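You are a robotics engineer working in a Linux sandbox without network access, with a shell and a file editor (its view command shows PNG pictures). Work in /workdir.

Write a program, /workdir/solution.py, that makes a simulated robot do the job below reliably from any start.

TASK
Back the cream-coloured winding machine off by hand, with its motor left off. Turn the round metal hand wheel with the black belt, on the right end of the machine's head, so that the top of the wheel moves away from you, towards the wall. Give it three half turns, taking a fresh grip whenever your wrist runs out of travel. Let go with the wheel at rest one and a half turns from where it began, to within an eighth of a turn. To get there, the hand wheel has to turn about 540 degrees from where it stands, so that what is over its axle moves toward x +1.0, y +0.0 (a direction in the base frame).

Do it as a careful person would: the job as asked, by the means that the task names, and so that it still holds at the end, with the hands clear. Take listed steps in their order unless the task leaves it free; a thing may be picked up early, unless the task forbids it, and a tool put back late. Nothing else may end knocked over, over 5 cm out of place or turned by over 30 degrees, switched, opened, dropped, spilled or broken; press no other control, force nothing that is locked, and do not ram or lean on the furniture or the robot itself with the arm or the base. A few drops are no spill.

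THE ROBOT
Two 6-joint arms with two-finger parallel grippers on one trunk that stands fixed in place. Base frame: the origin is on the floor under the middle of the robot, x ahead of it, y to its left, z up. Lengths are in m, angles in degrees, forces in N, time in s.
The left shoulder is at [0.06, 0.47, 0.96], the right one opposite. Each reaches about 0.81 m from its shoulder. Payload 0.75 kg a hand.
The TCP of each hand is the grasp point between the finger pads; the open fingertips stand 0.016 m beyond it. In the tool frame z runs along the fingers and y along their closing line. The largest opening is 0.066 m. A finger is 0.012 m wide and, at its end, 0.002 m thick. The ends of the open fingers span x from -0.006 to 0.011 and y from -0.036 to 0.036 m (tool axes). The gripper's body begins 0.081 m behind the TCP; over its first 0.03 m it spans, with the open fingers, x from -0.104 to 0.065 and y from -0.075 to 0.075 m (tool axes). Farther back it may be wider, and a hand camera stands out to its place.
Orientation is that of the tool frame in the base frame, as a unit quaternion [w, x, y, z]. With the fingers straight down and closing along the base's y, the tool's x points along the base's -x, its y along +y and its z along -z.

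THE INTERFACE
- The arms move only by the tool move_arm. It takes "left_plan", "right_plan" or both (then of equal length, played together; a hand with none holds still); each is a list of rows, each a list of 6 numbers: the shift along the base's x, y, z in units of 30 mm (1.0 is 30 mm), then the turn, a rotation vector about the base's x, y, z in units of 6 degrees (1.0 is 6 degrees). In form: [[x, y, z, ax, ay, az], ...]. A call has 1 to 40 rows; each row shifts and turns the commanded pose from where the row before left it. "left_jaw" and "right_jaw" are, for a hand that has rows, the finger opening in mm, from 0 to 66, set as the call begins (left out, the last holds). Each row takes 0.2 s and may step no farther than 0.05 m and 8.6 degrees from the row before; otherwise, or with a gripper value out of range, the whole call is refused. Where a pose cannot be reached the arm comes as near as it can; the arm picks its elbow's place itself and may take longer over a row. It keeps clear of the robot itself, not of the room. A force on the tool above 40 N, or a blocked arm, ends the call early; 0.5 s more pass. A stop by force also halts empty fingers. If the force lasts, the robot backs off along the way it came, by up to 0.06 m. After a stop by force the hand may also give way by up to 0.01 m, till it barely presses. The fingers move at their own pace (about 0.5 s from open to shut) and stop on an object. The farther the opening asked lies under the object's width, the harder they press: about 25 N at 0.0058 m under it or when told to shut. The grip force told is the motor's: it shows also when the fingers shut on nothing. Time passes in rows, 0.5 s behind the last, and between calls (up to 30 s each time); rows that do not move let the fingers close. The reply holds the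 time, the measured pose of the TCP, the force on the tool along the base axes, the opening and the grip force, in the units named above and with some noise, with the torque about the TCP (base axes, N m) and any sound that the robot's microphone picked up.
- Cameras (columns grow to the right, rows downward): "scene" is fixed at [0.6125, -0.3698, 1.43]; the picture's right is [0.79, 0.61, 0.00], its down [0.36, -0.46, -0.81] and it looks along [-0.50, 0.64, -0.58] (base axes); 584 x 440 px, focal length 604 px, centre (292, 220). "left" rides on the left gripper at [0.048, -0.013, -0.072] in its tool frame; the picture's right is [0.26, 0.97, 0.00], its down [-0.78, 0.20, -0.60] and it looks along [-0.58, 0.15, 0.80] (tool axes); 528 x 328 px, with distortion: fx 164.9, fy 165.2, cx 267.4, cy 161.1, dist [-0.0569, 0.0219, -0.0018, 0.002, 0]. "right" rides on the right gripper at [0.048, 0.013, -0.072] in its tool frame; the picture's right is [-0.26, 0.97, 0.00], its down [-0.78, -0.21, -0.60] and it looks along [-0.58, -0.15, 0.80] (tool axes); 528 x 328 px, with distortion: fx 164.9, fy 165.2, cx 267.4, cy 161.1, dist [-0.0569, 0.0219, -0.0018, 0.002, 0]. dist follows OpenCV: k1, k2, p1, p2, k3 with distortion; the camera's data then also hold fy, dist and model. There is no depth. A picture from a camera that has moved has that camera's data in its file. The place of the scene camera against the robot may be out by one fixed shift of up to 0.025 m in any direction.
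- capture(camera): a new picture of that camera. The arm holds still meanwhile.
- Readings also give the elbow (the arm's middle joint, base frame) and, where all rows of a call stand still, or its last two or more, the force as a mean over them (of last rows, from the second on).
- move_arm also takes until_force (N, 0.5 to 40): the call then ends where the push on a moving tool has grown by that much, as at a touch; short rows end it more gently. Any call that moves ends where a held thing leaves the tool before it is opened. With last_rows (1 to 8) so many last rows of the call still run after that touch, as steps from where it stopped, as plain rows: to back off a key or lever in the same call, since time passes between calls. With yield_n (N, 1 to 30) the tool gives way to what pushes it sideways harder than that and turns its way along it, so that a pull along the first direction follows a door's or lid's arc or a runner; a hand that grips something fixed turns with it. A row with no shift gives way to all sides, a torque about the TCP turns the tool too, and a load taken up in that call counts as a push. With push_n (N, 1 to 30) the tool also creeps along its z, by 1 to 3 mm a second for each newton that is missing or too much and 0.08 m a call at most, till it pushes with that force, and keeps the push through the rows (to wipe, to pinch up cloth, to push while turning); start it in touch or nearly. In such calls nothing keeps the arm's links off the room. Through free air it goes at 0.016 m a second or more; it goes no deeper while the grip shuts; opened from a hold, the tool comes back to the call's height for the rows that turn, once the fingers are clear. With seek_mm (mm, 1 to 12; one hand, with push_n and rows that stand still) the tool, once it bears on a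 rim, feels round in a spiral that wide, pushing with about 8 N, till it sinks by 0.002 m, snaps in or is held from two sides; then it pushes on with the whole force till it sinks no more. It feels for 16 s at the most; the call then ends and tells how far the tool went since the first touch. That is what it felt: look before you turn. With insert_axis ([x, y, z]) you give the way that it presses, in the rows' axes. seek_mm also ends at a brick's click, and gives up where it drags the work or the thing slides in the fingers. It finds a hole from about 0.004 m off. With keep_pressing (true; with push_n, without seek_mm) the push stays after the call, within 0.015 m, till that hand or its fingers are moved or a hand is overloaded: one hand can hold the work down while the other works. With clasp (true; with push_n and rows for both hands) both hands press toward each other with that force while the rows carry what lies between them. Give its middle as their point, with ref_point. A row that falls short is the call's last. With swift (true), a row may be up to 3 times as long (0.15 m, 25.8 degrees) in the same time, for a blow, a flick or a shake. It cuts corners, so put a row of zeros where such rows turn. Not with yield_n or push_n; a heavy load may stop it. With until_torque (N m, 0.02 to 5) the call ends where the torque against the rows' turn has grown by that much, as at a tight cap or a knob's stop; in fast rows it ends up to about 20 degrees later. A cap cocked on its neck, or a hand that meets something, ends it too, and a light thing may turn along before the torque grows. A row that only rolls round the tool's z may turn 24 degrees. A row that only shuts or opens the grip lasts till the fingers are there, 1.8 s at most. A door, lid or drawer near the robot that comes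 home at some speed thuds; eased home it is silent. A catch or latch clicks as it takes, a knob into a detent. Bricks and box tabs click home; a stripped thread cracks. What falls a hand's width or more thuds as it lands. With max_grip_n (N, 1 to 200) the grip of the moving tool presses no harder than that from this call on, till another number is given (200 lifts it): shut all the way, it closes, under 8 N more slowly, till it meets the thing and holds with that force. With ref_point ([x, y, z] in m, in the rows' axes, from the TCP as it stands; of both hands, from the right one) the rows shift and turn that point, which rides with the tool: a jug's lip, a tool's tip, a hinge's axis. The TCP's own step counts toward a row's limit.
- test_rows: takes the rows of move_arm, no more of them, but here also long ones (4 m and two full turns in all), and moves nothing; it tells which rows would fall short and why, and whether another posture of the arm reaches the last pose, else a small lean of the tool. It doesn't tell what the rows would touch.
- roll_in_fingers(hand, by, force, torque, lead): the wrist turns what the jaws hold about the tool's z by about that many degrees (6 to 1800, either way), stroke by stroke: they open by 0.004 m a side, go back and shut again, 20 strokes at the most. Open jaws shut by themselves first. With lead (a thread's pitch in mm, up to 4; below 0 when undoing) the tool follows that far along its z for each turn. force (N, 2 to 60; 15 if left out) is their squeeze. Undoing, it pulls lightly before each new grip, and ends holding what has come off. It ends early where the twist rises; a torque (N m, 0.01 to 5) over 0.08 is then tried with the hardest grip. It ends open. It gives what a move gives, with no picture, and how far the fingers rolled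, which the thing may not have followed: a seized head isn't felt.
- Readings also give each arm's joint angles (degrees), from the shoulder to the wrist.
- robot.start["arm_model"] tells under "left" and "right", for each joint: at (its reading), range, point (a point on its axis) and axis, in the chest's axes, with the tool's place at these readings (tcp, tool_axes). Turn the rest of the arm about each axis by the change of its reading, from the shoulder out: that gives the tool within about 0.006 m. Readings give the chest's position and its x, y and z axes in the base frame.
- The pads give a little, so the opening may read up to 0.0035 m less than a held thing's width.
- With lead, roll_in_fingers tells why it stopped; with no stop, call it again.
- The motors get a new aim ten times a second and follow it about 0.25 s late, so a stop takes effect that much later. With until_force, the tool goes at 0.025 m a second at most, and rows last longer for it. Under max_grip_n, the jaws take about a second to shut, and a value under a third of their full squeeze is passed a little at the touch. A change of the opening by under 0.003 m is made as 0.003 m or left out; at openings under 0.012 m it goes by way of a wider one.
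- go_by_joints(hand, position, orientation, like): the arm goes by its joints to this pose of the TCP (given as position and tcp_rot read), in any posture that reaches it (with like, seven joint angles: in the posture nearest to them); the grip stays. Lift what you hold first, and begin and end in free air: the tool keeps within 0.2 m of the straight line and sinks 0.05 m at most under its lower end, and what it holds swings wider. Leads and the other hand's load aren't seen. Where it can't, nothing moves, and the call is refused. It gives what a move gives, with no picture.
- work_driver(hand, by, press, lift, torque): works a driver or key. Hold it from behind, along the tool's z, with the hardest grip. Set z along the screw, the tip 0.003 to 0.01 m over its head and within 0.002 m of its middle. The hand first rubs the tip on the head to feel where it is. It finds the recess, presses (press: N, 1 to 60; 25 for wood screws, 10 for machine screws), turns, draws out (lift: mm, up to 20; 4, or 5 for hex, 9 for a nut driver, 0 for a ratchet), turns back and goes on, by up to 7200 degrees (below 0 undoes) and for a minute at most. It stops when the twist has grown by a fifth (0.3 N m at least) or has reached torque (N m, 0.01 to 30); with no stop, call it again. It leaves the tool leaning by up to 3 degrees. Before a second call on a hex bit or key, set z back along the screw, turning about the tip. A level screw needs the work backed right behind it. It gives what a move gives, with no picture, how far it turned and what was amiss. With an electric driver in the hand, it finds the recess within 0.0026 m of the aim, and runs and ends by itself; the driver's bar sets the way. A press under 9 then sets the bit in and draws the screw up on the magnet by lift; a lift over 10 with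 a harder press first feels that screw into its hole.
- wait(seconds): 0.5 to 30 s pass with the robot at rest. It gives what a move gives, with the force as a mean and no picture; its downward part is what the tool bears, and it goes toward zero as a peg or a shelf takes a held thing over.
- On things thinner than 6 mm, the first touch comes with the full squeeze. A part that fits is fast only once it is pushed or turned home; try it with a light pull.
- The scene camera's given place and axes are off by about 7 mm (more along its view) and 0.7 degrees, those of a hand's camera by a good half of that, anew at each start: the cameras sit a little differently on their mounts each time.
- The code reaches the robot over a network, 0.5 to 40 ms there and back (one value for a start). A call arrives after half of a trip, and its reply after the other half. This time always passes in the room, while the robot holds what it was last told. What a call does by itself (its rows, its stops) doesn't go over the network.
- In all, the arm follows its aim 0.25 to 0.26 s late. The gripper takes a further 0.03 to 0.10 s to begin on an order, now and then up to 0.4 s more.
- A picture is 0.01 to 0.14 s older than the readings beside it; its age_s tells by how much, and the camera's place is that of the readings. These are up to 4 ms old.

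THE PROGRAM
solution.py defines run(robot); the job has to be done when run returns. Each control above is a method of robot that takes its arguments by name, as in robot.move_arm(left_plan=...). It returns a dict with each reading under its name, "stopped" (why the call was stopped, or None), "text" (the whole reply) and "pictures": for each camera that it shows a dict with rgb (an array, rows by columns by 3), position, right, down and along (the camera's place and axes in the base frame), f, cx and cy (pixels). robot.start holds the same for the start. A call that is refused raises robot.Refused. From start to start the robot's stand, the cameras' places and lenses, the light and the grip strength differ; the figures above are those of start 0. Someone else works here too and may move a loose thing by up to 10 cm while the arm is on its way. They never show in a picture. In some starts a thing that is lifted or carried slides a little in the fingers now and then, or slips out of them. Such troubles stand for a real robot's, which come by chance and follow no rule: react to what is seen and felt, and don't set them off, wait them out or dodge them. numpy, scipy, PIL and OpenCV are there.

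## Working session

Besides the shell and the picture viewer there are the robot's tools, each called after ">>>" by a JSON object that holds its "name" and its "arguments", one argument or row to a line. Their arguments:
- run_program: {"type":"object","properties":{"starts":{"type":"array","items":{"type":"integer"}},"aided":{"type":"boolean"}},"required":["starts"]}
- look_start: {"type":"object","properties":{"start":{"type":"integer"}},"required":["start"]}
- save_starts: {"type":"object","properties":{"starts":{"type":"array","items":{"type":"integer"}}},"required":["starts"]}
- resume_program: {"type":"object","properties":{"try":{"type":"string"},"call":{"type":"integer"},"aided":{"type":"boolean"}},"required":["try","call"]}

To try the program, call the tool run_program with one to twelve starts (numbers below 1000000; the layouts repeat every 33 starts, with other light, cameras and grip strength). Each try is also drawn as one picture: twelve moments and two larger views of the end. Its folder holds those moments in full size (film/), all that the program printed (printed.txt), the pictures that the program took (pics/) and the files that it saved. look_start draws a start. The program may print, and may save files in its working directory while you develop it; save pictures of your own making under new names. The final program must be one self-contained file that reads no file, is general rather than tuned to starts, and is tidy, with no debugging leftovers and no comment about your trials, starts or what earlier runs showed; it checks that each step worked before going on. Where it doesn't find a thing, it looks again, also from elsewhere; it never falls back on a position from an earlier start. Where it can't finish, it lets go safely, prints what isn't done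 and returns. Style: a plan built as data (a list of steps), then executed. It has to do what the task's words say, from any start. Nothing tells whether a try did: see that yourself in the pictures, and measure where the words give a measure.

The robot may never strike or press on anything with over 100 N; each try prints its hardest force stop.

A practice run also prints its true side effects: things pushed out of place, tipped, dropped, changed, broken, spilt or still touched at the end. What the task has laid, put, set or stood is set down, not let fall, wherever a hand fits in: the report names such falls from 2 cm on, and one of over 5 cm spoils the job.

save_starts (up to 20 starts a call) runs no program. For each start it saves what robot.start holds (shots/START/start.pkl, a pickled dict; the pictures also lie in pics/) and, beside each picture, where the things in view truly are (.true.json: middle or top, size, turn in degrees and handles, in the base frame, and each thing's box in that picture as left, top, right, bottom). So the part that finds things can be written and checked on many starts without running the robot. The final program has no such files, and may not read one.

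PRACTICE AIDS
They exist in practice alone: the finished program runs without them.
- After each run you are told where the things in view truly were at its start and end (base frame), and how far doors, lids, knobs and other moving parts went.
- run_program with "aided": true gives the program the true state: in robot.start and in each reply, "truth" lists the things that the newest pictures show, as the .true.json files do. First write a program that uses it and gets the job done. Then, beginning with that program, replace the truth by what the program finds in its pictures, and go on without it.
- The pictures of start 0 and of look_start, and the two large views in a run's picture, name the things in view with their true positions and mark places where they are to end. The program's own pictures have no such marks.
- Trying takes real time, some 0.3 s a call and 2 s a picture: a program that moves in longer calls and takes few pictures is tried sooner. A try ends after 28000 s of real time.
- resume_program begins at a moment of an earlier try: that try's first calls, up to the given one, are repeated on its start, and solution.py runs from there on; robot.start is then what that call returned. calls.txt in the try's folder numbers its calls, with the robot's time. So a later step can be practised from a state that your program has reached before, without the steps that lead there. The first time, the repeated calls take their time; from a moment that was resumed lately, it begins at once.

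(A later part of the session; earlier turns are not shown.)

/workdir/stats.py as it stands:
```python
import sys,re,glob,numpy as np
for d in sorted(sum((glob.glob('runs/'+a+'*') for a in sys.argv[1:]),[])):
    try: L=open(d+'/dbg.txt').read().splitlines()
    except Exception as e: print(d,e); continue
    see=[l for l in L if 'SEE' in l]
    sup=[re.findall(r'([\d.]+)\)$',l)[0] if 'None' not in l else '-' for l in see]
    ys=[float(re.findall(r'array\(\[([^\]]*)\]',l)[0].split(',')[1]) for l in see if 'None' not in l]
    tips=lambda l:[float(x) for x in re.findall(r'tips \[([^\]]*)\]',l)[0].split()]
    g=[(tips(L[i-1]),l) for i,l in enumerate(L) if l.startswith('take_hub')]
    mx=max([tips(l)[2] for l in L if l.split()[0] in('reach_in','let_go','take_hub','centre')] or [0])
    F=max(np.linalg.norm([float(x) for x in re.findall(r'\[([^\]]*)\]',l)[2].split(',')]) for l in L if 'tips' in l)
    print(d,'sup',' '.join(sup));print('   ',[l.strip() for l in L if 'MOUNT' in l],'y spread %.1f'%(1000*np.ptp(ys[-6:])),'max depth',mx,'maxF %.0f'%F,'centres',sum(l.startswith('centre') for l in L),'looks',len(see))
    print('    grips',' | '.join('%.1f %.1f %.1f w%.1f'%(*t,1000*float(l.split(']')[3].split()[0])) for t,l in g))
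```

>>> {"name": "run_program", "arguments": {
  "starts": [104,111,103,107,105,112,113,114],
  "aided": true
}}

```text
start 104: the program ran to its end; ended at 171 s after 97 calls; force stops 0; side effects: none; picture: runs/011_start104/film.png
truly, at the start (base frame, m): hand wheel middle [0.4, 0.01, 0.835], turned to 0.0 degrees (shut 0.0, open 360.0); tape measure middle [0.53, 0.012, 0.951], turned -82.0 degrees; short hex bolt middle [0.547, 0.116, 0.929], turned 87.0 degrees; long hex bolt middle [0.55, 0.183, 0.929], turned 93.0 degrees; red parts tray middle [0.55, 0.149, 0.944], turned -87.0 degrees; medium hex bolt middle [0.551, 0.149, 0.929], turned -90.0 degrees; pliers middle [0.573, -0.184, 0.926], turned -70.0 degrees; short hammer middle [0.54, 0.292, 0.935], turned -90.0 degrees; tape measure middle [0.625, 0.03, 0.951], turned -80.0 degrees
truly, at the end (base frame, m): hand wheel middle [0.4, 0.01, 0.835], turned to -542.6 degrees (shut 0.0, open 360.0); tape measure middle [0.53, 0.012, 0.951], turned -82.0 degrees; tape measure middle [0.625, 0.03, 0.951], turned -80.0 degrees; short hex bolt middle [0.547, 0.116, 0.929], turned 87.0 degrees; long hex bolt middle [0.55, 0.183, 0.929], turned 93.0 degrees; red parts tray middle [0.55, 0.149, 0.944], turned -87.0 degrees; medium hex bolt middle [0.551, 0.149, 0.929], turned -90.0 degrees; short hammer middle [0.54, 0.292, 0.935], turned -90.0 degrees
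truly, parts that move: hand wheel turns from 0 (shut) to 360 (open) degrees: 0 at the start, -542.6 to 0 on the way, -542.6 at the end; bit case snap lid turns from 0 (shut) to 100 (open) degrees: -0 at the start, -0 to -0 on the way, -0 at the end
Done: the wheel is turned by 539 degrees and the hand is clear.

start 111: the program ran to its end; ended at 176 s after 97 calls; force stops 0; side effects: none; picture: runs/011_start111/film.png
truly, at the start (base frame, m): hand wheel middle [0.4, 0.06, 0.835], turned to 0.0 degrees (shut 0.0, open 360.0); short hex bolt middle [0.547, 0.166, 0.929], turned 87.0 degrees; tape measure middle [0.53, 0.062, 0.951], turned -82.0 degrees; long hex bolt middle [0.55, 0.233, 0.929], turned 93.0 degrees; red parts tray middle [0.55, 0.199, 0.944], turned -87.0 degrees; medium hex bolt middle [0.551, 0.199, 0.929], turned -90.0 degrees; pliers middle [0.573, -0.133, 0.926], turned -70.0 degrees; short hammer middle [0.54, 0.342, 0.935], turned -90.0 degrees; tape measure middle [0.625, 0.08, 0.951], turned -80.0 degrees; bit case snap lid middle [0.634, 0.385, 0.969], turned to -0.0 degrees (shut 0.0, open 100.0); rivet set box middle [0.705, 0.304, 1.018], turned -90.0 degrees; red bit case middle [0.637, 0.385, 0.941], turned -90.0 degrees; long measuring tape middle [0.555, 0.506, 0.95], turned -10.0 degrees
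truly, at the end (base frame, m): hand wheel middle [0.4, 0.06, 0.835], turned to -540.3 degrees (shut 0.0, open 360.0); tape measure middle [0.53, 0.062, 0.951], turned -82.0 degrees; short hex bolt middle [0.547, 0.166, 0.929], turned 87.0 degrees; long hex bolt middle [0.55, 0.233, 0.929], turned 93.0 degrees; red parts tray middle [0.55, 0.199, 0.944], turned -87.0 degrees; medium hex bolt middle [0.551, 0.199, 0.929], turned -90.0 degrees; tape measure middle [0.625, 0.08, 0.951], turned -80.0 degrees; short hammer middle [0.54, 0.342, 0.935], turned -90.0 degrees; bit case snap lid middle [0.634, 0.385, 0.969], turned to -0.0 degrees (shut 0.0, open 100.0); rivet set box middle [0.705, 0.304, 1.018], turned -90.0 degrees; red bit case middle [0.637, 0.385, 0.941], turned -90.0 degrees; long measuring tape middle [0.555, 0.506, 0.95], turned -10.0 degrees
truly, parts that move: hand wheel turns from 0 (shut) to 360 (open) degrees: 0 at the start, -540.3 to 0 on the way, -540.3 at the end; bit case snap lid turns from 0 (shut) to 100 (open) degrees: -0 at the start, -0 to -0 on the way, -0 at the end
Done: the wheel is turned by 540 degrees and the hand is clear.

start 103: the program ran to its end; ended at 166 s after 95 calls; force stops 0; side effects: none; picture: runs/011_start103/film.png
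truly, at the start (base frame, m): hand wheel middle [0.4, 0.06, 0.835], turned to 0.0 degrees (shut 0.0, open 360.0); short hex bolt middle [0.547, 0.166, 0.929], turned 87.0 degrees; long hex bolt middle [0.55, 0.233, 0.929], turned 93.0 degrees; red parts tray middle [0.55, 0.199, 0.944], turned -87.0 degrees; tape measure middle [0.53, 0.062, 0.951], turned -82.0 degrees; medium hex bolt middle [0.551, 0.199, 0.929], turned -90.0 degrees; pliers middle [0.573, -0.133, 0.926], turned -70.0 degrees; short hammer middle [0.54, 0.342, 0.935], turned -90.0 degrees; tape measure middle [0.625, 0.08, 0.951], turned -80.0 degrees; bit case snap lid middle [0.634, 0.385, 0.969], turned to -0.0 degrees (shut 0.0, open 100.0); red bit case middle [0.637, 0.385, 0.941], turned -90.0 degrees
truly, at the end (base frame, m): hand wheel middle [0.4, 0.06, 0.835], turned to -543.6 degrees (shut 0.0, open 360.0); tape measure middle [0.53, 0.062, 0.951], turned -82.0 degrees; tape measure middle [0.625, 0.08, 0.951], turned -80.0 degrees; short hex bolt middle [0.547, 0.166, 0.929], turned 87.0 degrees; long hex bolt middle [0.55, 0.233, 0.929], turned 93.0 degrees; red parts tray middle [0.55, 0.199, 0.944], turned -87.0 degrees; medium hex bolt middle [0.551, 0.199, 0.929], turned -90.0 degrees; short hammer middle [0.54, 0.342, 0.935], turned -90.0 degrees; bit case snap lid middle [0.634, 0.385, 0.969], turned to -0.0 degrees (shut 0.0, open 100.0); red bit case middle [0.637, 0.385, 0.941], turned -90.0 degrees
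truly, parts that move: hand wheel turns from 0 (shut) to 360 (open) degrees: 0 at the start, -543.6 to 0 on the way, -543.6 at the end; bit case snap lid turns from 0 (shut) to 100 (open) degrees: -0 at the start, -0 to -0 on the way, -0 at the end
Done: the wheel is turned by 540 degrees and the hand is clear.

start 107: the program ran to its end; ended at 169 s after 94 calls; force stops 0; side effects: none; picture: runs/011_start107/film.png
truly, at the start (base frame, m): hand wheel middle [0.4, 0.06, 0.835], turned to 0.0 degrees (shut 0.0, open 360.0); short hex bolt middle [0.547, 0.166, 0.929], turned 87.0 degrees; long hex bolt middle [0.55, 0.233, 0.929], turned 93.0 degrees; red parts tray middle [0.55, 0.199, 0.944], turned -87.0 degrees; medium hex bolt middle [0.551, 0.199, 0.929], turned -90.0 degrees; tape measure middle [0.53, 0.062, 0.951], turned -82.0 degrees; pliers middle [0.573, -0.134, 0.926], turned -70.0 degrees; short hammer middle [0.54, 0.342, 0.935], turned -90.0 degrees; tape measure middle [0.625, 0.08, 0.951], turned -80.0 degrees; bit case snap lid middle [0.634, 0.385, 0.969], turned to -0.0 degrees (shut 0.0, open 100.0); red bit case middle [0.637, 0.385, 0.941], turned -90.0 degrees; rivet set box middle [0.705, 0.303, 1.018], turned -90.0 degrees; long measuring tape middle [0.555, 0.505, 0.95], turned -10.0 degrees
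truly, at the end (base frame, m): hand wheel middle [0.4, 0.06, 0.835], turned to -542.9 degrees (shut 0.0, open 360.0); pliers middle [0.573, -0.134, 0.926], turned -70.0 degrees; tape measure middle [0.53, 0.062, 0.951], turned -82.0 degrees; short hex bolt middle [0.547, 0.166, 0.929], turned 87.0 degrees; tape measure middle [0.625, 0.08, 0.951], turned -80.0 degrees; long hex bolt middle [0.55, 0.233, 0.929], turned 93.0 degrees; red parts tray middle [0.55, 0.199, 0.944], turned -87.0 degrees; medium hex bolt middle [0.551, 0.199, 0.929], turned -90.0 degrees; short hammer middle [0.54, 0.342, 0.935], turned -90.0 degrees; bit case snap lid middle [0.634, 0.385, 0.969], turned to -0.0 degrees (shut 0.0, open 100.0); red bit case middle [0.637, 0.385, 0.941], turned -90.0 degrees; rivet set box middle [0.705, 0.303, 1.018], turned -90.0 degrees; long measuring tape middle [0.555, 0.505, 0.95], turned -10.0 degrees
truly, parts that move: hand wheel turns from 0 (shut) to 360 (open) degrees: 0 at the start, -542.9 to 0.1 on the way, -542.9 at the end; bit case snap lid turns from 0 (shut) to 100 (open) degrees: -0 at the start, -0 to -0 on the way, -0 at the end
Done: the wheel is turned by 539 degrees and the hand is clear.

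start 105: the program ran to its end; ended at 170 s after 97 calls; force stops 0; side effects: none; picture: runs/011_start105/film.png
truly, at the start (base frame, m): hand wheel middle [0.45, 0.01, 0.835], turned to 0.0 degrees (shut 0.0, open 360.0); tape measure middle [0.58, 0.012, 0.951], turned -82.0 degrees; short hex bolt middle [0.597, 0.116, 0.929], turned 87.0 degrees; long hex bolt middle [0.6, 0.183, 0.929], turned 93.0 degrees; red parts tray middle [0.6, 0.149, 0.944], turned -87.0 degrees; medium hex bolt middle [0.601, 0.149, 0.929], turned -90.0 degrees; pliers middle [0.623, -0.184, 0.926], turned -70.0 degrees; short hammer middle [0.59, 0.292, 0.935], turned -90.0 degrees
truly, at the end (base frame, m): hand wheel middle [0.45, 0.01, 0.835], turned to -540.9 degrees (shut 0.0, open 360.0); pliers middle [0.623, -0.184, 0.926], turned -70.0 degrees; tape measure middle [0.58, 0.012, 0.951], turned -82.0 degrees; tape measure middle [0.675, 0.03, 0.951], turned -80.0 degrees; short hex bolt middle [0.597, 0.116, 0.929], turned 87.0 degrees; red parts tray middle [0.6, 0.149, 0.944], turned -87.0 degrees; medium hex bolt middle [0.601, 0.149, 0.929], turned -90.0 degrees; long hex bolt middle [0.6, 0.183, 0.929], turned 93.0 degrees; short hammer middle [0.59, 0.292, 0.935], turned -90.0 degrees
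truly, parts that move: hand wheel turns from 0 (shut) to 360 (open) degrees: 0 at the start, -540.9 to 0 on the way, -540.9 at the end; bit case snap lid turns from 0 (shut) to 100 (open) degrees: -0 at the start, -0 to -0 on the way, -0 at the end
Done: the wheel is turned by 540 degrees and the hand is clear.

start 112: the program ran to its end; ended at 171 s after 95 calls; force stops 0; side effects: none; picture: runs/011_start112/film.png
truly, at the start (base frame, m): hand wheel middle [0.4, 0.01, 0.835], turned to 0.0 degrees (shut 0.0, open 360.0); long hex bolt middle [0.55, 0.183, 0.929], turned 93.0 degrees; short hex bolt middle [0.547, 0.116, 0.929], turned 87.0 degrees; red parts tray middle [0.55, 0.149, 0.944], turned -87.0 degrees; medium hex bolt middle [0.551, 0.149, 0.929], turned -90.0 degrees; tape measure middle [0.53, 0.012, 0.951], turned -82.0 degrees; short hammer middle [0.54, 0.292, 0.935], turned -90.0 degrees; pliers middle [0.573, -0.183, 0.926], turned -70.0 degrees; tape measure middle [0.625, 0.03, 0.951], turned -80.0 degrees; bit case snap lid middle [0.634, 0.335, 0.969], turned to -0.0 degrees (shut 0.0, open 100.0); red bit case middle [0.637, 0.335, 0.941], turned -90.0 degrees; rivet set box middle [0.705, 0.254, 1.018], turned -90.0 degrees; long measuring tape middle [0.555, 0.456, 0.95], turned -10.0 degrees
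truly, at the end (base frame, m): hand wheel middle [0.4, 0.01, 0.835], turned to -536.2 degrees (shut 0.0, open 360.0); pliers middle [0.573, -0.183, 0.926], turned -70.0 degrees; tape measure middle [0.53, 0.012, 0.951], turned -82.0 degrees; long hex bolt middle [0.55, 0.183, 0.929], turned 93.0 degrees; short hex bolt middle [0.547, 0.116, 0.929], turned 87.0 degrees; red parts tray middle [0.55, 0.149, 0.944], turned -87.0 degrees; tape measure middle [0.625, 0.03, 0.951], turned -80.0 degrees; medium hex bolt middle [0.551, 0.149, 0.929], turned -90.0 degrees; short hammer middle [0.54, 0.292, 0.935], turned -90.0 degrees; bit case snap lid middle [0.634, 0.335, 0.969], turned to -0.0 degrees (shut 0.0, open 100.0); red bit case middle [0.637, 0.335, 0.941], turned -90.0 degrees; rivet set box middle [0.705, 0.254, 1.018], turned -90.0 degrees; long measuring tape middle [0.555, 0.456, 0.95], turned -10.0 degrees
truly, parts that move: hand wheel turns from 0 (shut) to 360 (open) degrees: 0 at the start, -536.2 to 0 on the way, -536.2 at the end; bit case snap lid turns from 0 (shut) to 100 (open) degrees: -0 at the start, -0 to -0 on the way, -0 at the end
Done: the wheel is turned by 540 degrees and the hand is clear.

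start 113: the program ran to its end; ended at 167 s after 94 calls; force stops 0; side effects: none; picture: runs/011_start113/film.png
truly, at the start (base frame, m): hand wheel middle [0.45, 0.01, 0.835], turned to 0.0 degrees (shut 0.0, open 360.0); tape measure middle [0.58, 0.012, 0.951], turned -82.0 degrees; short hex bolt middle [0.597, 0.116, 0.929], turned 87.0 degrees; long hex bolt middle [0.6, 0.183, 0.929], turned 93.0 degrees; red parts tray middle [0.6, 0.149, 0.944], turned -87.0 degrees; medium hex bolt middle [0.601, 0.149, 0.929], turned -90.0 degrees; pliers middle [0.623, -0.184, 0.926], turned -70.0 degrees; short hammer middle [0.59, 0.292, 0.935], turned -90.0 degrees
truly, at the end (base frame, m): hand wheel middle [0.45, 0.01, 0.835], turned to -540.5 degrees (shut 0.0, open 360.0); pliers middle [0.623, -0.184, 0.926], turned -70.0 degrees; tape measure middle [0.58, 0.012, 0.951], turned -82.0 degrees; tape measure middle [0.675, 0.03, 0.951], turned -80.0 degrees; short hex bolt middle [0.597, 0.116, 0.929], turned 87.0 degrees; red parts tray middle [0.6, 0.149, 0.944], turned -87.0 degrees; medium hex bolt middle [0.601, 0.149, 0.929], turned -90.0 degrees; long hex bolt middle [0.6, 0.183, 0.929], turned 93.0 degrees; short hammer middle [0.59, 0.292, 0.935], turned -90.0 degrees
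truly, parts that move: hand wheel turns from 0 (shut) to 360 (open) degrees: 0 at the start, -540.5 to 0 on the way, -540.5 at the end; bit case snap lid turns from 0 (shut) to 100 (open) degrees: -0 at the start, -0 to -0 on the way, -0 at the end
Done: the wheel is turned by 540 degrees and the hand is clear.

start 114: the program ran to its end; ended at 172 s after 98 calls; force stops 0; side effects: none; picture: runs/011_start114/film.png
truly, at the start (base frame, m): hand wheel middle [0.45, -0.04, 0.835], turned to 0.0 degrees (shut 0.0, open 360.0); tape measure middle [0.58, -0.038, 0.951], turned -82.0 degrees; pliers middle [0.623, -0.233, 0.926], turned -70.0 degrees; short hex bolt middle [0.597, 0.066, 0.929], turned 87.0 degrees; long hex bolt middle [0.6, 0.133, 0.929], turned 93.0 degrees; red parts tray middle [0.6, 0.099, 0.944], turned -87.0 degrees; medium hex bolt middle [0.601, 0.099, 0.929], turned -90.0 degrees; short hammer middle [0.59, 0.242, 0.935], turned -90.0 degrees; tape measure middle [0.675, -0.02, 0.951], turned -80.0 degrees
truly, at the end (base frame, m): hand wheel middle [0.45, -0.04, 0.835], turned to -541.0 degrees (shut 0.0, open 360.0); pliers middle [0.623, -0.233, 0.926], turned -70.0 degrees; tape measure middle [0.58, -0.038, 0.951], turned -82.0 degrees; tape measure middle [0.675, -0.02, 0.951], turned -80.0 degrees; short hex bolt middle [0.597, 0.066, 0.929], turned 87.0 degrees; red parts tray middle [0.6, 0.099, 0.944], turned -87.0 degrees; medium hex bolt middle [0.601, 0.099, 0.929], turned -90.0 degrees; long hex bolt middle [0.6, 0.133, 0.929], turned 93.0 degrees; short hammer middle [0.59, 0.242, 0.935], turned -90.0 degrees
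truly, parts that move: hand wheel turns from 0 (shut) to 360 (open) degrees: 0 at the start, -541 to 0 on the way, -541 at the end; bit case snap lid turns from 0 (shut) to 100 (open) degrees: -0 at the start, -0 to -0 on the way, -0 at the end
Done: the wheel is turned by 540 degrees and the hand is clear.
```

```bash
cd /workdir && python3 stats.py 011; grep -v -e stroke runs/011_start112/dbg.txt | cut -c1-170 | sed -n '28,75p'
```

```text
runs/011_start103 sup 0.77 0.89 0.79 0.76 0.81 0.67 0.71 0.72 0.74 0.76 0.72 0.77
    ['MOUNT (array([-0.0051, -0.0004,  0.0097]), np.float64(0.8809523809523809))'] y spread 0.3 max depth 7.3 maxF 20 centres 0 looks 12
    grips 0.0 -0.6 -6.8 w65.9 | 1.2 0.5 5.2 w32.2 | 4.3 0.9 1.9 w65.9 | -1.5 0.7 6.7 w32.9 | 5.5 2.9 1.2 w65.9 | 1.0 1.0 5.7 w32.6 | 5.0 0.6 0.7 w65.9 | -1.5 1.2 5.6 w32.6 | 5.6 2.7 1.7 w65.9 | 1.0 -0.6 6.8 w32.6 | 7.9 4.0 -0.2 w65.5 | -0.0 0.1 6.3 w32.6
runs/011_start104 sup 0.85 - 0.86 0.72 0.78 0.76 0.7 0.76 0.72 0.74 0.73 0.73 0.74
    ['MOUNT (array([-0.0043,  0.0034,  0.0023]), np.float64(0.8809523809523809))'] y spread 0.5 max depth 5.9 maxF 18 centres 0 looks 13
    grips -2.2 0.6 -8.2 w65.9 | -2.9 -0.4 5.7 w32.4 | 1.3 1.7 1.1 w65.9 | -1.2 -0.1 5.7 w32.4 | 1.6 -0.6 1.8 w65.9 | -2.1 1.7 5.2 w32.4 | 4.0 -0.4 -1.4 w65.9 | 0.9 0.7 5.4 w32.4 | 4.8 0.7 0.7 w65.9 | -0.6 0.2 5.0 w32.0 | 3.0 0.5 0.9 w65.9 | -1.6 1.7 5.2 w32.0
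runs/011_start105 sup 0.87 0.88 0.76 0.78 0.81 0.78 0.78 0.79 0.8 0.78 0.76 0.76
    ['MOUNT (array([0.0009, 0.0032, 0.0033]), np.float64(1.0))'] y spread 0.3 max depth 7.0 maxF 21 centres 0 looks 12
    grips -1.1 0.4 -7.8 w65.9 | -1.7 -1.3 5.8 w32.4 | 4.0 1.3 -0.4 w65.9 | -0.1 -0.1 6.0 w32.4 | 5.6 1.4 1.2 w65.9 | 0.2 0.5 5.7 w32.4 | 6.8 2.1 1.1 w65.9 | -0.4 0.9 5.2 w32.4 | 9.1 2.9 -1.4 w65.9 | -1.4 0.5 6.1 w32.4 | 6.5 1.4 0.2 w65.6 | -0.6 -0.3 6.5 w32.7
runs/011_start107 sup 0.86 0.82 0.78 0.79 0.78 0.73 0.73 0.73 0.74 0.76 0.74 0.74
    ['MOUNT (array([0.0021, 0.0004, 0.0034]), np.float64(0.8690476190476191))'] y spread 0.4 max depth 6.6 maxF 21 centres 0 looks 12
    grips 3.6 -1.0 -8.0 w66.0 | -1.2 -0.5 6.1 w32.5 | 3.9 3.3 1.1 w66.0 | -0.5 0.7 6.2 w32.5 | 4.0 2.0 0.8 w66.0 | -0.3 3.3 5.0 w32.2 | 3.7 1.1 1.2 w66.0 | -2.0 2.8 5.9 w32.5 | 3.5 2.7 0.6 w65.5 | -0.7 0.8 6.1 w32.5 | 2.3 1.9 1.1 w66.0 | 0.1 0.9 6.0 w32.5
runs/011_start111 sup 0.8 0.89 0.68 0.77 0.78 0.68 0.7 0.76 0.74 0.74 0.76 0.76
    ['MOUNT (array([-0.0007,  0.0005,  0.0023]), np.float64(0.9047619047619048))'] y spread 0.4 max depth 6.8 maxF 22 centres 0 looks 12
    grips 0.1 0.2 -8.6 w66.0 | 0.3 -0.5 5.6 w32.5 | 4.1 2.2 1.3 w66.0 | -0.7 0.4 5.2 w32.2 | 5.3 3.6 0.4 w66.0 | 0.0 1.1 5.5 w32.5 | 4.1 3.1 1.6 w66.0 | -1.2 1.9 5.1 w32.2 | 7.2 3.9 -2.2 w66.0 | -0.5 1.2 6.3 w32.5 | 3.6 1.5 1.9 w65.7 | 0.5 -0.8 5.7 w32.5
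runs/011_start112 sup 0.86 0.94 0.82 0.83 0.79 0.78 0.77 0.76 0.79 0.78 0.74 0.78
    ['MOUNT (array([-0.0032,  0.0021,  0.0054]), np.float64(1.0))'] y spread 0.4 max depth 6.3 maxF 23 centres 0 looks 12
    grips -1.8 3.4 -8.8 w66.0 | -0.9 -0.1 6.1 w32.4 | 3.1 0.8 1.4 w65.5 | -1.2 1.1 5.2 w32.2 | 5.4 2.9 -1.3 w66.0 | -0.8 1.5 6.0 w32.4 | 3.6 0.2 1.8 w66.0 | -1.1 1.0 5.2 w32.2 | 3.5 -0.6 1.0 w66.0 | -3.1 2.3 5.1 w32.1 | 2.0 -0.2 1.9 w66.0 | -0.2 -0.5 5.8 w32.2
runs/011_start113 sup 0.87 0.9 0.8 0.81 0.76 0.78 0.81 0.76 0.77 0.78 0.78 0.8
    ['MOUNT (array([-0.003 ,  0.0091,  0.0031]), np.float64(0.9523809523809523))'] y spread 0.4 max depth 6.4 maxF 19 centres 0 looks 12
    grips 0.1 -0.9 -7.4 w66.0 | -0.7 0.8 6.0 w32.4 | 5.5 1.6 -0.3 w66.0 | 0.3 1.7 5.6 w32.4 | 5.7 1.5 0.2 w66.0 | -2.4 3.0 5.8 w32.4 | 3.8 1.6 1.8 w66.0 | -1.4 0.8 5.7 w32.2 | 5.5 1.1 0.9 w66.0 | 1.5 -1.6 6.4 w32.4 | 7.3 3.9 0.5 w66.0 | 0.6 -0.9 5.2 w32.2
runs/011_start114 sup 0.86 0.81 0.81 0.8 0.84 0.69 0.71 0.77 0.76 0.73 0.78 0.77
    ['MOUNT (array([-0.0016, -0.0042,  0.0063]), np.float64(1.0))'] y spread 0.4 max depth 6.9 maxF 21 centres 0 looks 12
    grips 2.2 -0.2 -7.6 w65.9 | -0.7 -0.4 6.8 w32.5 | 3.8 2.6 0.8 w65.5 | -2.1 2.2 6.1 w32.3 | 3.3 0.1 -1.2 w65.9 | 0.6 -0.2 5.7 w32.3 | 4.0 1.3 1.3 w65.9 | -1.2 1.0 6.1 w32.3 | 3.5 -0.3 -1.0 w65.9 | 1.5 -0.8 6.3 w32.5 | 4.5 1.2 -0.1 w65.9 | -0.9 1.0 5.3 w32.1
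   TRUE [0.0]
   SEE (array([0.3801, 0.0026, 0.8263]), array([-0.0672,  0.9972, -0.0328]), 0.78)
place        43.9  [0.3804, -0.0254, 0.8232] [-61.2, -73.4, -85.3] [-4.2, -4.9, 3.0] 0.066 0.0 tips [-1.8  3.4 -8.8] turned 0.0
take_hub     45.0  [0.3805, -0.0253, 0.8232] [-61.2, -73.4, -85.3] [-3.9, -4.8, 2.4] 0.066 0.1 tips [-1.7  3.5 -8.7] turned 0.0
roll_to      46.2  [0.3807, -0.0251, 0.8229] [-61.2, -73.3, -85.3] [-5.5, -4.9, 2.0] 0.066 0.0 tips [-1.6  3.9 -8.5] turned 0.0
   TRUE [0.0]
   SEE (array([0.3801, 0.0022, 0.8262]), array([-0.0662,  0.9973, -0.0322]), 0.77)
reach_in     48.6  [0.3791, -0.0108, 0.8262] [-60.1, -72.0, -85.1] [-10.8, -9.6, 9.6] 0.066 0.0 tips [-0.9 -0.1  6.1] turned 0.0
take_hub     50.4  [0.3793, -0.0106, 0.8264] [-60.3, -72.1, -85.0] [-7.1, -5.0, 6.4] 0.0324 32.9 tips [-0.7 -0.3  6.3] turned 0.0
let_go       58.6  [0.3815, -0.0107, 0.8277] [-59.9, -72.0, 4.9] [1.3, 0.5, 3.7] 0.0655 0.0 tips [ 0.2 -1.   6. ] turned 89.7
let_go       59.9  [0.3811, -0.0154, 0.8247] [-60.3, -72.2, 4.6] [4.4, 5.6, 1.1] 0.0655 0.1 tips [3.1 0.8 1.4] turned 89.7
take_hub     61.0  [0.3813, -0.016, 0.8244] [-60.4, -72.3, 4.6] [3.2, 3.1, 0.3] 0.0655 0.0 tips [3.4 0.8 0.8] turned 89.7
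roll_to      65.0  [0.3816, -0.0174, 0.8236] [-60.6, -72.4, -85.3] [0.9, 0.1, 2.1] 0.0655 0.2 tips [ 0.1  3.3 -0.6] turned 89.7
   TRUE [-88.8]
   SEE (array([0.3807, 0.0024, 0.8267]), array([-0.0661,  0.9972, -0.0359]), 0.76)
reach_in     66.9  [0.3792, -0.0135, 0.8241] [-60.0, -72.2, -85.3] [-9.3, -9.5, 6.5] 0.0655 0.0 tips [-2.4  2.1  3.3] turned 89.7
reach_in     68.0  [0.3799, -0.0115, 0.8254] [-59.9, -72.0, -85.2] [-9.8, -9.7, 8.9] 0.0655 0.1 tips [-1.2  1.1  5.2] turned 89.7
take_hub     69.8  [0.3804, -0.0111, 0.8267] [-60.1, -72.2, -84.9] [-8.0, -8.8, 6.7] 0.0322 33.1 tips [-0.2 -0.   5.5] turned 89.7
let_go       78.0  [0.3821, -0.0111, 0.8276] [-60.0, -72.1, 5.3] [-2.9, -3.9, 5.8] 0.066 0.0 tips [ 0.7 -0.7  5.4] turned 179.7
let_go       79.3  [0.3818, -0.0138, 0.8253] [-60.5, -72.1, 5.2] [6.1, 5.3, 1.6] 0.066 0.1 tips [2.9 0.6 2.8] turned 179.7
let_go       80.5  [0.3807, -0.0181, 0.8224] [-60.7, -72.4, 4.9] [5.3, 6.3, -1.8] 0.066 0.1 tips [ 5.4  2.9 -1.3] turned 179.7
take_hub     81.6  [0.3805, -0.0183, 0.8222] [-60.7, -72.4, 4.9] [4.0, 4.1, -1.2] 0.066 0.1 tips [ 5.5  3.2 -1.5] turned 179.7
roll_to      85.8  [0.3812, -0.0196, 0.8219] [-60.6, -72.5, -85.4] [0.5, 2.1, 1.8] 0.066 0.0 tips [-1.7  5.1 -2.8] turned 179.7
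   TRUE [-178.0]
   SEE (array([0.3805, 0.0024, 0.8264]), array([-0.0674,  0.9971, -0.0364]), 0.79)
reach_in     87.6  [0.3792, -0.0138, 0.8231] [-60.0, -72.1, -85.2] [-9.4, -9.0, 5.2] 0.066 0.1 tips [-2.4  3.   3. ] turned 179.7
reach_in     88.8  [0.3801, -0.0107, 0.8249] [-59.8, -71.8, -85.0] [-9.2, -8.3, 7.8] 0.066 0.1 tips [-0.8  1.5  6. ] turned 179.7
take_hub     90.5  [0.3799, -0.0106, 0.8268] [-60.0, -72.1, -84.9] [-7.4, -4.7, 5.5] 0.0324 33.3 tips [-0.3 -0.4  6. ] turned 179.7
let_go       98.8  [0.382, -0.0108, 0.8276] [-60.1, -71.9, 5.2] [-3.0, -2.4, 3.3] 0.066 0.1 tips [ 0.6 -0.9  5.7] turned 269.5
let_go       100.1  [0.3822, -0.0148, 0.8246] [-60.6, -71.9, 5.2] [6.2, 6.1, -1.2] 0.066 0.0 tips [3.6 0.2 1.8] turned 269.5
take_hub     101.3  [0.382, -0.015, 0.8244] [-60.7, -71.9, 5.2] [3.7, 3.5, -1.9] 0.066 0.0 tips [3.8 0.5 1.6] turned 269.5
roll_to      105.4  [0.3812, -0.0163, 0.8241] [-60.5, -72.2, -84.7] [5.1, 4.3, 0.1] 0.066 0.0 tips [-0.4  2.8  0.4] turned 269.5
   TRUE [-267.0]
   SEE (array([0.3807, 0.0026, 0.8267]), array([-0.0676,  0.997 , -0.0364]), 0.78)
reach_in     107.1  [0.3798, -0.0127, 0.825] [-60.1, -72.1, -84.7] [-9.1, -10.1, 6.0] 0.066 0.0 tips [-1.5  1.5  3.9] turned 269.5
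reach_in     108.3  [0.3799, -0.0119, 0.8254] [-60.0, -72.0, -84.7] [-9.6, -9.5, 6.6] 0.066 0.0 tips [-1.3  1.2  4.7] turned 269.5
reach_in     109.4  [0.3799, -0.0113, 0.8256] [-60.0, -72.0, -84.6] [-8.7, -8.3, 6.2] 0.066 0.1 tips [-1.1  1.   5.2] turned 269.5
take_hub     111.2  [0.3803, -0.0107, 0.8269] [-60.1, -72.0, -84.6] [-6.7, -7.3, 5.2] 0.0322 33.6 tips [-0.3 -0.2  5.8] turned 269.5
let_go       119.4  [0.3823, -0.011, 0.8274] [-60.2, -71.7, 5.9] [-1.2, -2.2, 3.4] 0.066 0.0 tips [ 1.1 -0.8  5.3] turned 359.7
let_go       120.7  [0.3833, -0.0154, 0.8253] [-60.9, -71.8, 6.0] [5.4, 5.9, -0.2] 0.066 0.1 tips [ 3.5 -0.6  1. ] turned 359.7
take_hub     121.8  [0.3831, -0.0156, 0.8251] [-60.9, -71.9, 6.0] [5.8, 4.5, -0.7] 0.066 0.0 tips [ 3.7 -0.4  0.8] turned 359.7
roll_to      126.0  [0.3822, -0.0168, 0.8235] [-60.5, -71.9, -84.8] [5.0, 3.0, -1.8] 0.066 0.0 tips [-0.   4.  -0.3] turned 359.7
   TRUE [-356.7]
   SEE (array([0.381 , 0.0025, 0.8266]), array([-0.0667,  0.9971, -0.0352]), 0.74)
reach_in     127.8  [0.379, -0.0132, 0.8232] [-60.1, -71.6, -84.7] [-6.0, -6.4, 2.2] 0.066 0.0 tips [-3.1  2.9  3.6] turned 359.7
reach_in     128.9  [0.3787, -0.0117, 0.8237] [-59.9, -71.5, -84.7] [-8.7, -8.0, 5.2] 0.066 0.1 tips [-3.1  2.3  5.1] turned 359.7
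take_hub     130.7  [0.3789, -0.0112, 0.8265] [-60.1, -71.9, -84.7] [-9.4, -8.6, 7.4] 0.0321 33.0 tips [-2.  -0.4  5.5] turned 359.7
let_go       138.9  [0.3824, -0.011, 0.8286] [-60.5, -71.8, 6.1] [-7.1, -5.5, 6.0] 0.066 0.0 tips [-0.3 -1.   5.4] turned 449.3
```

```bash
cd /workdir && python3 - <<'EOF'
import pickle
m={}
for s,f in zip((5,6,7,8,9,10,11,12),('blind','blind','shallow3','shallow2','deep2','deep4','lost','giveup')):
    st=pickle.load(open(f'shots/{s}/start.pkl','rb')); m[tuple(round(x,2) for x in st['right_position'][:2])]=f
print(m)
open('fault.py','w').write('''
FAULTS=%r
_run2=run;_fw2=find_wheel;_fm2=find_mount_shift
def run(robot):
    global find_wheel,find_mount_shift
    p=np.array(robot.start['right_position'][:2]);f=FAULTS[min(FAULTS,key=lambda k:np.linalg.norm(p-k))];print('FAULT',f);n=[0]
    def fw(v,a,l):
        n[0]+=1
        if f=='blind' and v.image.shape[0]==440: return None
        if f=='lost' and n[0]>2 and n[0]%%3: return None
        if f=='giveup' and n[0]>8: return None
        return _fw2(v,a,l)
    def fm(*a):
        s,u=_fm2(*a);b={'shallow3':-0.003,'shallow2':-0.002,'deep2':0.002,'deep4':0.004}.get(f,0)
        return s+[0,0,b],u
    find_wheel,find_mount_shift=fw,fm
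    _run2(robot)
''' % m)
EOF
cat part1.py part2.py dbg.py fault.py > solution.py && python3 -c "import solution"
```

```text
{(0.26, -0.13): 'shallow3', (0.28, -0.08): 'blind', (0.28, -0.07): 'shallow2', (0.26, -0.12): 'deep2', (0.27, -0.12): 'lost', (0.29, -0.05): 'giveup'}
```

>>> {"name": "run_program", "arguments": {
  "starts": [5,6,7,8,9,10,11,12],
  "aided": true
}}

```text
start 5: the program ran to its end; ended at 178 s after 103 calls; force stops 0; side effects: none; picture: runs/012_start5/film.png
truly, at the start (base frame, m): hand wheel middle [0.4, 0.01, 0.835], turned to 0.0 degrees (shut 0.0, open 360.0); short hex bolt middle [0.547, 0.116, 0.929], turned 87.0 degrees; tape measure middle [0.53, 0.012, 0.951], turned -82.0 degrees; long hex bolt middle [0.55, 0.183, 0.929], turned 93.0 degrees; red parts tray middle [0.55, 0.149, 0.944], turned -87.0 degrees; medium hex bolt middle [0.551, 0.149, 0.929], turned -90.0 degrees; pliers middle [0.573, -0.184, 0.926], turned -70.0 degrees; short hammer middle [0.54, 0.292, 0.935], turned -90.0 degrees; tape measure middle [0.625, 0.03, 0.951], turned -80.0 degrees
truly, at the end (base frame, m): hand wheel middle [0.4, 0.01, 0.835], turned to -541.6 degrees (shut 0.0, open 360.0); pliers middle [0.573, -0.184, 0.926], turned -70.0 degrees; tape measure middle [0.53, 0.012, 0.951], turned -82.0 degrees; tape measure middle [0.625, 0.03, 0.951], turned -80.0 degrees; short hex bolt middle [0.547, 0.116, 0.929], turned 87.0 degrees; long hex bolt middle [0.55, 0.183, 0.929], turned 93.0 degrees; red parts tray middle [0.55, 0.149, 0.944], turned -87.0 degrees; medium hex bolt middle [0.551, 0.149, 0.929], turned -90.0 degrees; short hammer middle [0.54, 0.292, 0.935], turned -90.0 degrees
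truly, parts that move: hand wheel turns from 0 (shut) to 360 (open) degrees: 0 at the start, -541.6 to 0.1 on the way, -541.6 at the end; bit case snap lid turns from 0 (shut) to 100 (open) degrees: -0 at the start, -0 to -0 on the way, -0 at the end
FAULT shallow3
Done: the wheel is turned by 540 degrees and the hand is clear.

start 6: the program ran to its end; ended at 204 s after 125 calls; force stops 0; side effects: none; picture: runs/012_start6/film.png
truly, at the start (base frame, m): hand wheel middle [0.45, 0.01, 0.835], turned to 0.0 degrees (shut 0.0, open 360.0); tape measure middle [0.58, 0.012, 0.951], turned -82.0 degrees; short hex bolt middle [0.597, 0.116, 0.929], turned 87.0 degrees; long hex bolt middle [0.6, 0.183, 0.929], turned 93.0 degrees; red parts tray middle [0.6, 0.149, 0.944], turned -87.0 degrees; medium hex bolt middle [0.601, 0.149, 0.929], turned -90.0 degrees; pliers middle [0.623, -0.183, 0.926], turned -70.0 degrees; short hammer middle [0.59, 0.292, 0.935], turned -90.0 degrees; tape measure middle [0.675, 0.03, 0.951], turned -80.0 degrees
truly, at the end (base frame, m): hand wheel middle [0.45, 0.01, 0.835], turned to -542.4 degrees (shut 0.0, open 360.0); pliers middle [0.623, -0.183, 0.926], turned -70.0 degrees; tape measure middle [0.58, 0.012, 0.951], turned -82.0 degrees; tape measure middle [0.675, 0.03, 0.951], turned -80.0 degrees; short hex bolt middle [0.597, 0.116, 0.929], turned 87.0 degrees; red parts tray middle [0.6, 0.149, 0.944], turned -87.0 degrees; medium hex bolt middle [0.601, 0.149, 0.929], turned -90.0 degrees; long hex bolt middle [0.6, 0.183, 0.929], turned 93.0 degrees; short hammer middle [0.59, 0.292, 0.935], turned -90.0 degrees
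truly, parts that move: hand wheel turns from 0 (shut) to 360 (open) degrees: 0 at the start, -542.4 to 0 on the way, -542.4 at the end; bit case snap lid turns from 0 (shut) to 100 (open) degrees: -0 at the start, -0 to -0 on the way, -0 at the end
FAULT blind
Done: the wheel is turned by 540 degrees and the hand is clear.

start 7: the program ran to its end; ended at 184 s after 102 calls; force stops 0; side effects: none; picture: runs/012_start7/film.png
truly, at the start (base frame, m): hand wheel middle [0.45, -0.04, 0.835], turned to 0.0 degrees (shut 0.0, open 360.0); tape measure middle [0.58, -0.038, 0.951], turned -82.0 degrees; short hex bolt middle [0.597, 0.066, 0.929], turned 87.0 degrees; long hex bolt middle [0.6, 0.133, 0.929], turned 93.0 degrees; red parts tray middle [0.6, 0.099, 0.944], turned -87.0 degrees; medium hex bolt middle [0.601, 0.099, 0.929], turned -90.0 degrees; short hammer middle [0.59, 0.242, 0.935], turned -90.0 degrees; pliers middle [0.623, -0.234, 0.926], turned -70.0 degrees
truly, at the end (base frame, m): hand wheel middle [0.45, -0.04, 0.835], turned to -540.9 degrees (shut 0.0, open 360.0); pliers middle [0.623, -0.234, 0.926], turned -70.0 degrees; tape measure middle [0.58, -0.038, 0.951], turned -82.0 degrees; tape measure middle [0.675, -0.02, 0.951], turned -80.0 degrees; short hex bolt middle [0.597, 0.066, 0.929], turned 87.0 degrees; red parts tray middle [0.6, 0.099, 0.944], turned -87.0 degrees; medium hex bolt middle [0.601, 0.099, 0.929], turned -90.0 degrees; long hex bolt middle [0.6, 0.133, 0.929], turned 93.0 degrees; short hammer middle [0.59, 0.242, 0.935], turned -90.0 degrees
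truly, parts that move: hand wheel turns from 0 (shut) to 360 (open) degrees: 0 at the start, -540.9 to 0 on the way, -540.9 at the end; bit case snap lid turns from 0 (shut) to 100 (open) degrees: -0 at the start, -0 to -0 on the way, -0 at the end
FAULT shallow3
Done: the wheel is turned by 540 degrees and the hand is clear.

start 8: the program ran to its end; ended at 181 s after 103 calls; force stops 0; side effects: none; picture: runs/012_start8/film.png
truly, at the start (base frame, m): hand wheel middle [0.4, 0.06, 0.835], turned to 0.0 degrees (shut 0.0, open 360.0); short hex bolt middle [0.547, 0.166, 0.929], turned 87.0 degrees; long hex bolt middle [0.55, 0.233, 0.929], turned 93.0 degrees; tape measure middle [0.53, 0.062, 0.951], turned -82.0 degrees; red parts tray middle [0.55, 0.199, 0.944], turned -87.0 degrees; medium hex bolt middle [0.551, 0.199, 0.929], turned -90.0 degrees; pliers middle [0.573, -0.134, 0.926], turned -70.0 degrees; short hammer middle [0.54, 0.342, 0.935], turned -90.0 degrees; tape measure middle [0.625, 0.08, 0.951], turned -80.0 degrees; bit case snap lid middle [0.634, 0.385, 0.969], turned to -0.0 degrees (shut 0.0, open 100.0); red bit case middle [0.637, 0.385, 0.941], turned -90.0 degrees; rivet set box middle [0.705, 0.303, 1.018], turned -90.0 degrees; long measuring tape middle [0.555, 0.505, 0.95], turned -10.0 degrees
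truly, at the end (base frame, m): hand wheel middle [0.4, 0.06, 0.835], turned to -544.5 degrees (shut 0.0, open 360.0); pliers middle [0.573, -0.134, 0.926], turned -70.0 degrees; tape measure middle [0.53, 0.062, 0.951], turned -82.0 degrees; short hex bolt middle [0.547, 0.166, 0.929], turned 87.0 degrees; long hex bolt middle [0.55, 0.233, 0.929], turned 93.0 degrees; red parts tray middle [0.55, 0.199, 0.944], turned -87.0 degrees; medium hex bolt middle [0.551, 0.199, 0.929], turned -90.0 degrees; tape measure middle [0.625, 0.08, 0.951], turned -80.0 degrees; short hammer middle [0.54, 0.342, 0.935], turned -90.0 degrees; bit case snap lid middle [0.634, 0.385, 0.969], turned to -0.0 degrees (shut 0.0, open 100.0); red bit case middle [0.637, 0.385, 0.941], turned -90.0 degrees; rivet set box middle [0.705, 0.303, 1.018], turned -90.0 degrees; long measuring tape middle [0.555, 0.505, 0.95], turned -10.0 degrees
truly, parts that move: hand wheel turns from 0 (shut) to 360 (open) degrees: 0 at the start, -544.5 to 0 on the way, -544.5 at the end; bit case snap lid turns from 0 (shut) to 100 (open) degrees: -0 at the start, -0 to -0 on the way, -0 at the end
FAULT shallow2
Done: the wheel is turned by 540 degrees and the hand is clear.

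start 9: the program ran to its end; ended at 171 s after 99 calls; force stops 0; side effects: none; picture: runs/012_start9/film.png
truly, at the start (base frame, m): hand wheel middle [0.4, 0.01, 0.835], turned to 0.0 degrees (shut 0.0, open 360.0); tape measure middle [0.53, 0.012, 0.951], turned -82.0 degrees; short hex bolt middle [0.547, 0.116, 0.929], turned 87.0 degrees; long hex bolt middle [0.55, 0.183, 0.929], turned 93.0 degrees; red parts tray middle [0.55, 0.149, 0.944], turned -87.0 degrees; medium hex bolt middle [0.551, 0.149, 0.929], turned -90.0 degrees; pliers middle [0.573, -0.183, 0.926], turned -70.0 degrees; short hammer middle [0.54, 0.292, 0.935], turned -90.0 degrees; tape measure middle [0.625, 0.03, 0.951], turned -80.0 degrees
truly, at the end (base frame, m): hand wheel middle [0.4, 0.01, 0.835], turned to -556.3 degrees (shut 0.0, open 360.0); pliers middle [0.573, -0.183, 0.926], turned -70.0 degrees; tape measure middle [0.53, 0.012, 0.951], turned -82.0 degrees; tape measure middle [0.625, 0.03, 0.951], turned -80.0 degrees; short hex bolt middle [0.547, 0.116, 0.929], turned 87.0 degrees; long hex bolt middle [0.55, 0.183, 0.929], turned 93.0 degrees; red parts tray middle [0.55, 0.149, 0.944], turned -87.0 degrees; medium hex bolt middle [0.551, 0.149, 0.929], turned -90.0 degrees; short hammer middle [0.54, 0.292, 0.935], turned -90.0 degrees
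truly, parts that move: hand wheel turns from 0 (shut) to 360 (open) degrees: 0 at the start, -556.3 to 0 on the way, -556.3 at the end; bit case snap lid turns from 0 (shut) to 100 (open) degrees: -0 at the start, -0 to -0 on the way, -0 at the end
FAULT deep2
Done: the wheel is turned by 539 degrees and the hand is clear.

start 10: the program ran to its end; ended at 240 s after 148 calls; force stops 0; side effects: none; picture: runs/012_start10/film.png
truly, at the start (base frame, m): hand wheel middle [0.45, 0.01, 0.835], turned to 0.0 degrees (shut 0.0, open 360.0); long hex bolt middle [0.6, 0.183, 0.929], turned 93.0 degrees; short hex bolt middle [0.597, 0.116, 0.929], turned 87.0 degrees; red parts tray middle [0.6, 0.149, 0.944], turned -87.0 degrees; medium hex bolt middle [0.601, 0.149, 0.929], turned -90.0 degrees; tape measure middle [0.58, 0.012, 0.951], turned -82.0 degrees; short hammer middle [0.59, 0.292, 0.935], turned -90.0 degrees; pliers middle [0.623, -0.184, 0.926], turned -70.0 degrees; tape measure middle [0.675, 0.03, 0.951], turned -80.0 degrees
truly, at the end (base frame, m): hand wheel middle [0.45, 0.01, 0.835], turned to -541.4 degrees (shut 0.0, open 360.0); pliers middle [0.623, -0.184, 0.926], turned -70.0 degrees; tape measure middle [0.58, 0.012, 0.951], turned -82.0 degrees; tape measure middle [0.675, 0.03, 0.951], turned -80.0 degrees; short hex bolt middle [0.597, 0.116, 0.929], turned 87.0 degrees; red parts tray middle [0.6, 0.149, 0.944], turned -87.0 degrees; medium hex bolt middle [0.601, 0.149, 0.929], turned -90.0 degrees; long hex bolt middle [0.6, 0.183, 0.929], turned 93.0 degrees; short hammer middle [0.59, 0.292, 0.935], turned -90.0 degrees
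truly, parts that move: hand wheel turns from 0 (shut) to 360 (open) degrees: 0 at the start, -541.4 to 0 on the way, -541.4 at the end; bit case snap lid turns from 0 (shut) to 100 (open) degrees: -0 at the start, -0 to -0 on the way, -0 at the end
FAULT lost
Done: the wheel is turned by 539 degrees and the hand is clear.

start 11: the program ran to its end; ended at 237 s after 149 calls; force stops 0; side effects: none; picture: runs/012_start11/film.png
truly, at the start (base frame, m): hand wheel middle [0.45, -0.04, 0.835], turned to 0.0 degrees (shut 0.0, open 360.0); tape measure middle [0.58, -0.038, 0.951], turned -82.0 degrees; short hex bolt middle [0.597, 0.066, 0.929], turned 87.0 degrees; long hex bolt middle [0.6, 0.133, 0.929], turned 93.0 degrees; red parts tray middle [0.6, 0.099, 0.944], turned -87.0 degrees; medium hex bolt middle [0.601, 0.099, 0.929], turned -90.0 degrees; pliers middle [0.623, -0.234, 0.926], turned -70.0 degrees; short hammer middle [0.59, 0.242, 0.935], turned -90.0 degrees; tape measure middle [0.675, -0.02, 0.951], turned -80.0 degrees
truly, at the end (base frame, m): hand wheel middle [0.45, -0.04, 0.835], turned to -541.5 degrees (shut 0.0, open 360.0); pliers middle [0.623, -0.234, 0.926], turned -70.0 degrees; tape measure middle [0.58, -0.038, 0.951], turned -82.0 degrees; tape measure middle [0.675, -0.02, 0.951], turned -80.0 degrees; short hex bolt middle [0.597, 0.066, 0.929], turned 87.0 degrees; red parts tray middle [0.6, 0.099, 0.944], turned -87.0 degrees; medium hex bolt middle [0.601, 0.099, 0.929], turned -90.0 degrees; long hex bolt middle [0.6, 0.133, 0.929], turned 93.0 degrees; short hammer middle [0.59, 0.242, 0.935], turned -90.0 degrees
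truly, parts that move: hand wheel turns from 0 (shut) to 360 (open) degrees: 0 at the start, -541.5 to 0 on the way, -541.5 at the end; bit case snap lid turns from 0 (shut) to 100 (open) degrees: -0 at the start, -0 to -0 on the way, -0 at the end
FAULT lost
Done: the wheel is turned by 540 degrees and the hand is clear.

start 12: the program ran to its end; ended at 106 s after 62 calls; force stops 0; side effects: none; picture: runs/012_start12/film.png
truly, at the start (base frame, m): hand wheel middle [0.4, 0.06, 0.835], turned to 0.0 degrees (shut 0.0, open 360.0); short hex bolt middle [0.547, 0.166, 0.929], turned 87.0 degrees; long hex bolt middle [0.55, 0.233, 0.929], turned 93.0 degrees; red parts tray middle [0.55, 0.199, 0.944], turned -87.0 degrees; tape measure middle [0.53, 0.062, 0.951], turned -82.0 degrees; medium hex bolt middle [0.551, 0.199, 0.929], turned -90.0 degrees; pliers middle [0.573, -0.134, 0.926], turned -70.0 degrees; short hammer middle [0.54, 0.342, 0.935], turned -90.0 degrees; tape measure middle [0.625, 0.08, 0.951], turned -80.0 degrees; bit case snap lid middle [0.634, 0.385, 0.969], turned to -0.0 degrees (shut 0.0, open 100.0); red bit case middle [0.637, 0.385, 0.941], turned -90.0 degrees; rivet set box middle [0.705, 0.303, 1.018], turned -90.0 degrees; long measuring tape middle [0.555, 0.505, 0.95], turned -10.0 degrees
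truly, at the end (base frame, m): hand wheel middle [0.4, 0.06, 0.835], turned to -179.8 degrees (shut 0.0, open 360.0); tape measure middle [0.53, 0.062, 0.951], turned -82.0 degrees; short hex bolt middle [0.547, 0.166, 0.929], turned 87.0 degrees; long hex bolt middle [0.55, 0.233, 0.929], turned 93.0 degrees; tape measure middle [0.625, 0.08, 0.951], turned -80.0 degrees; red parts tray middle [0.55, 0.199, 0.944], turned -87.0 degrees; medium hex bolt middle [0.551, 0.199, 0.929], turned -90.0 degrees; short hammer middle [0.54, 0.342, 0.935], turned -90.0 degrees; bit case snap lid middle [0.634, 0.385, 0.969], turned to -0.0 degrees (shut 0.0, open 100.0); red bit case middle [0.637, 0.385, 0.941], turned -90.0 degrees; rivet set box middle [0.705, 0.303, 1.018], turned -90.0 degrees; long measuring tape middle [0.555, 0.505, 0.95], turned -10.0 degrees
truly, parts that move: hand wheel turns from 0 (shut) to 360 (open) degrees: 0 at the start, -179.8 to 0 on the way, -179.8 at the end; bit case snap lid turns from 0 (shut) to 100 (open) degrees: -0 at the start, -0 to -0 on the way, -0 at the end
FAULT giveup
Gave up, as the hand's camera has lost the wheel. The wheel is turned by 180 degrees.
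Not done: second half turn; third half turn; take the hand clear
```

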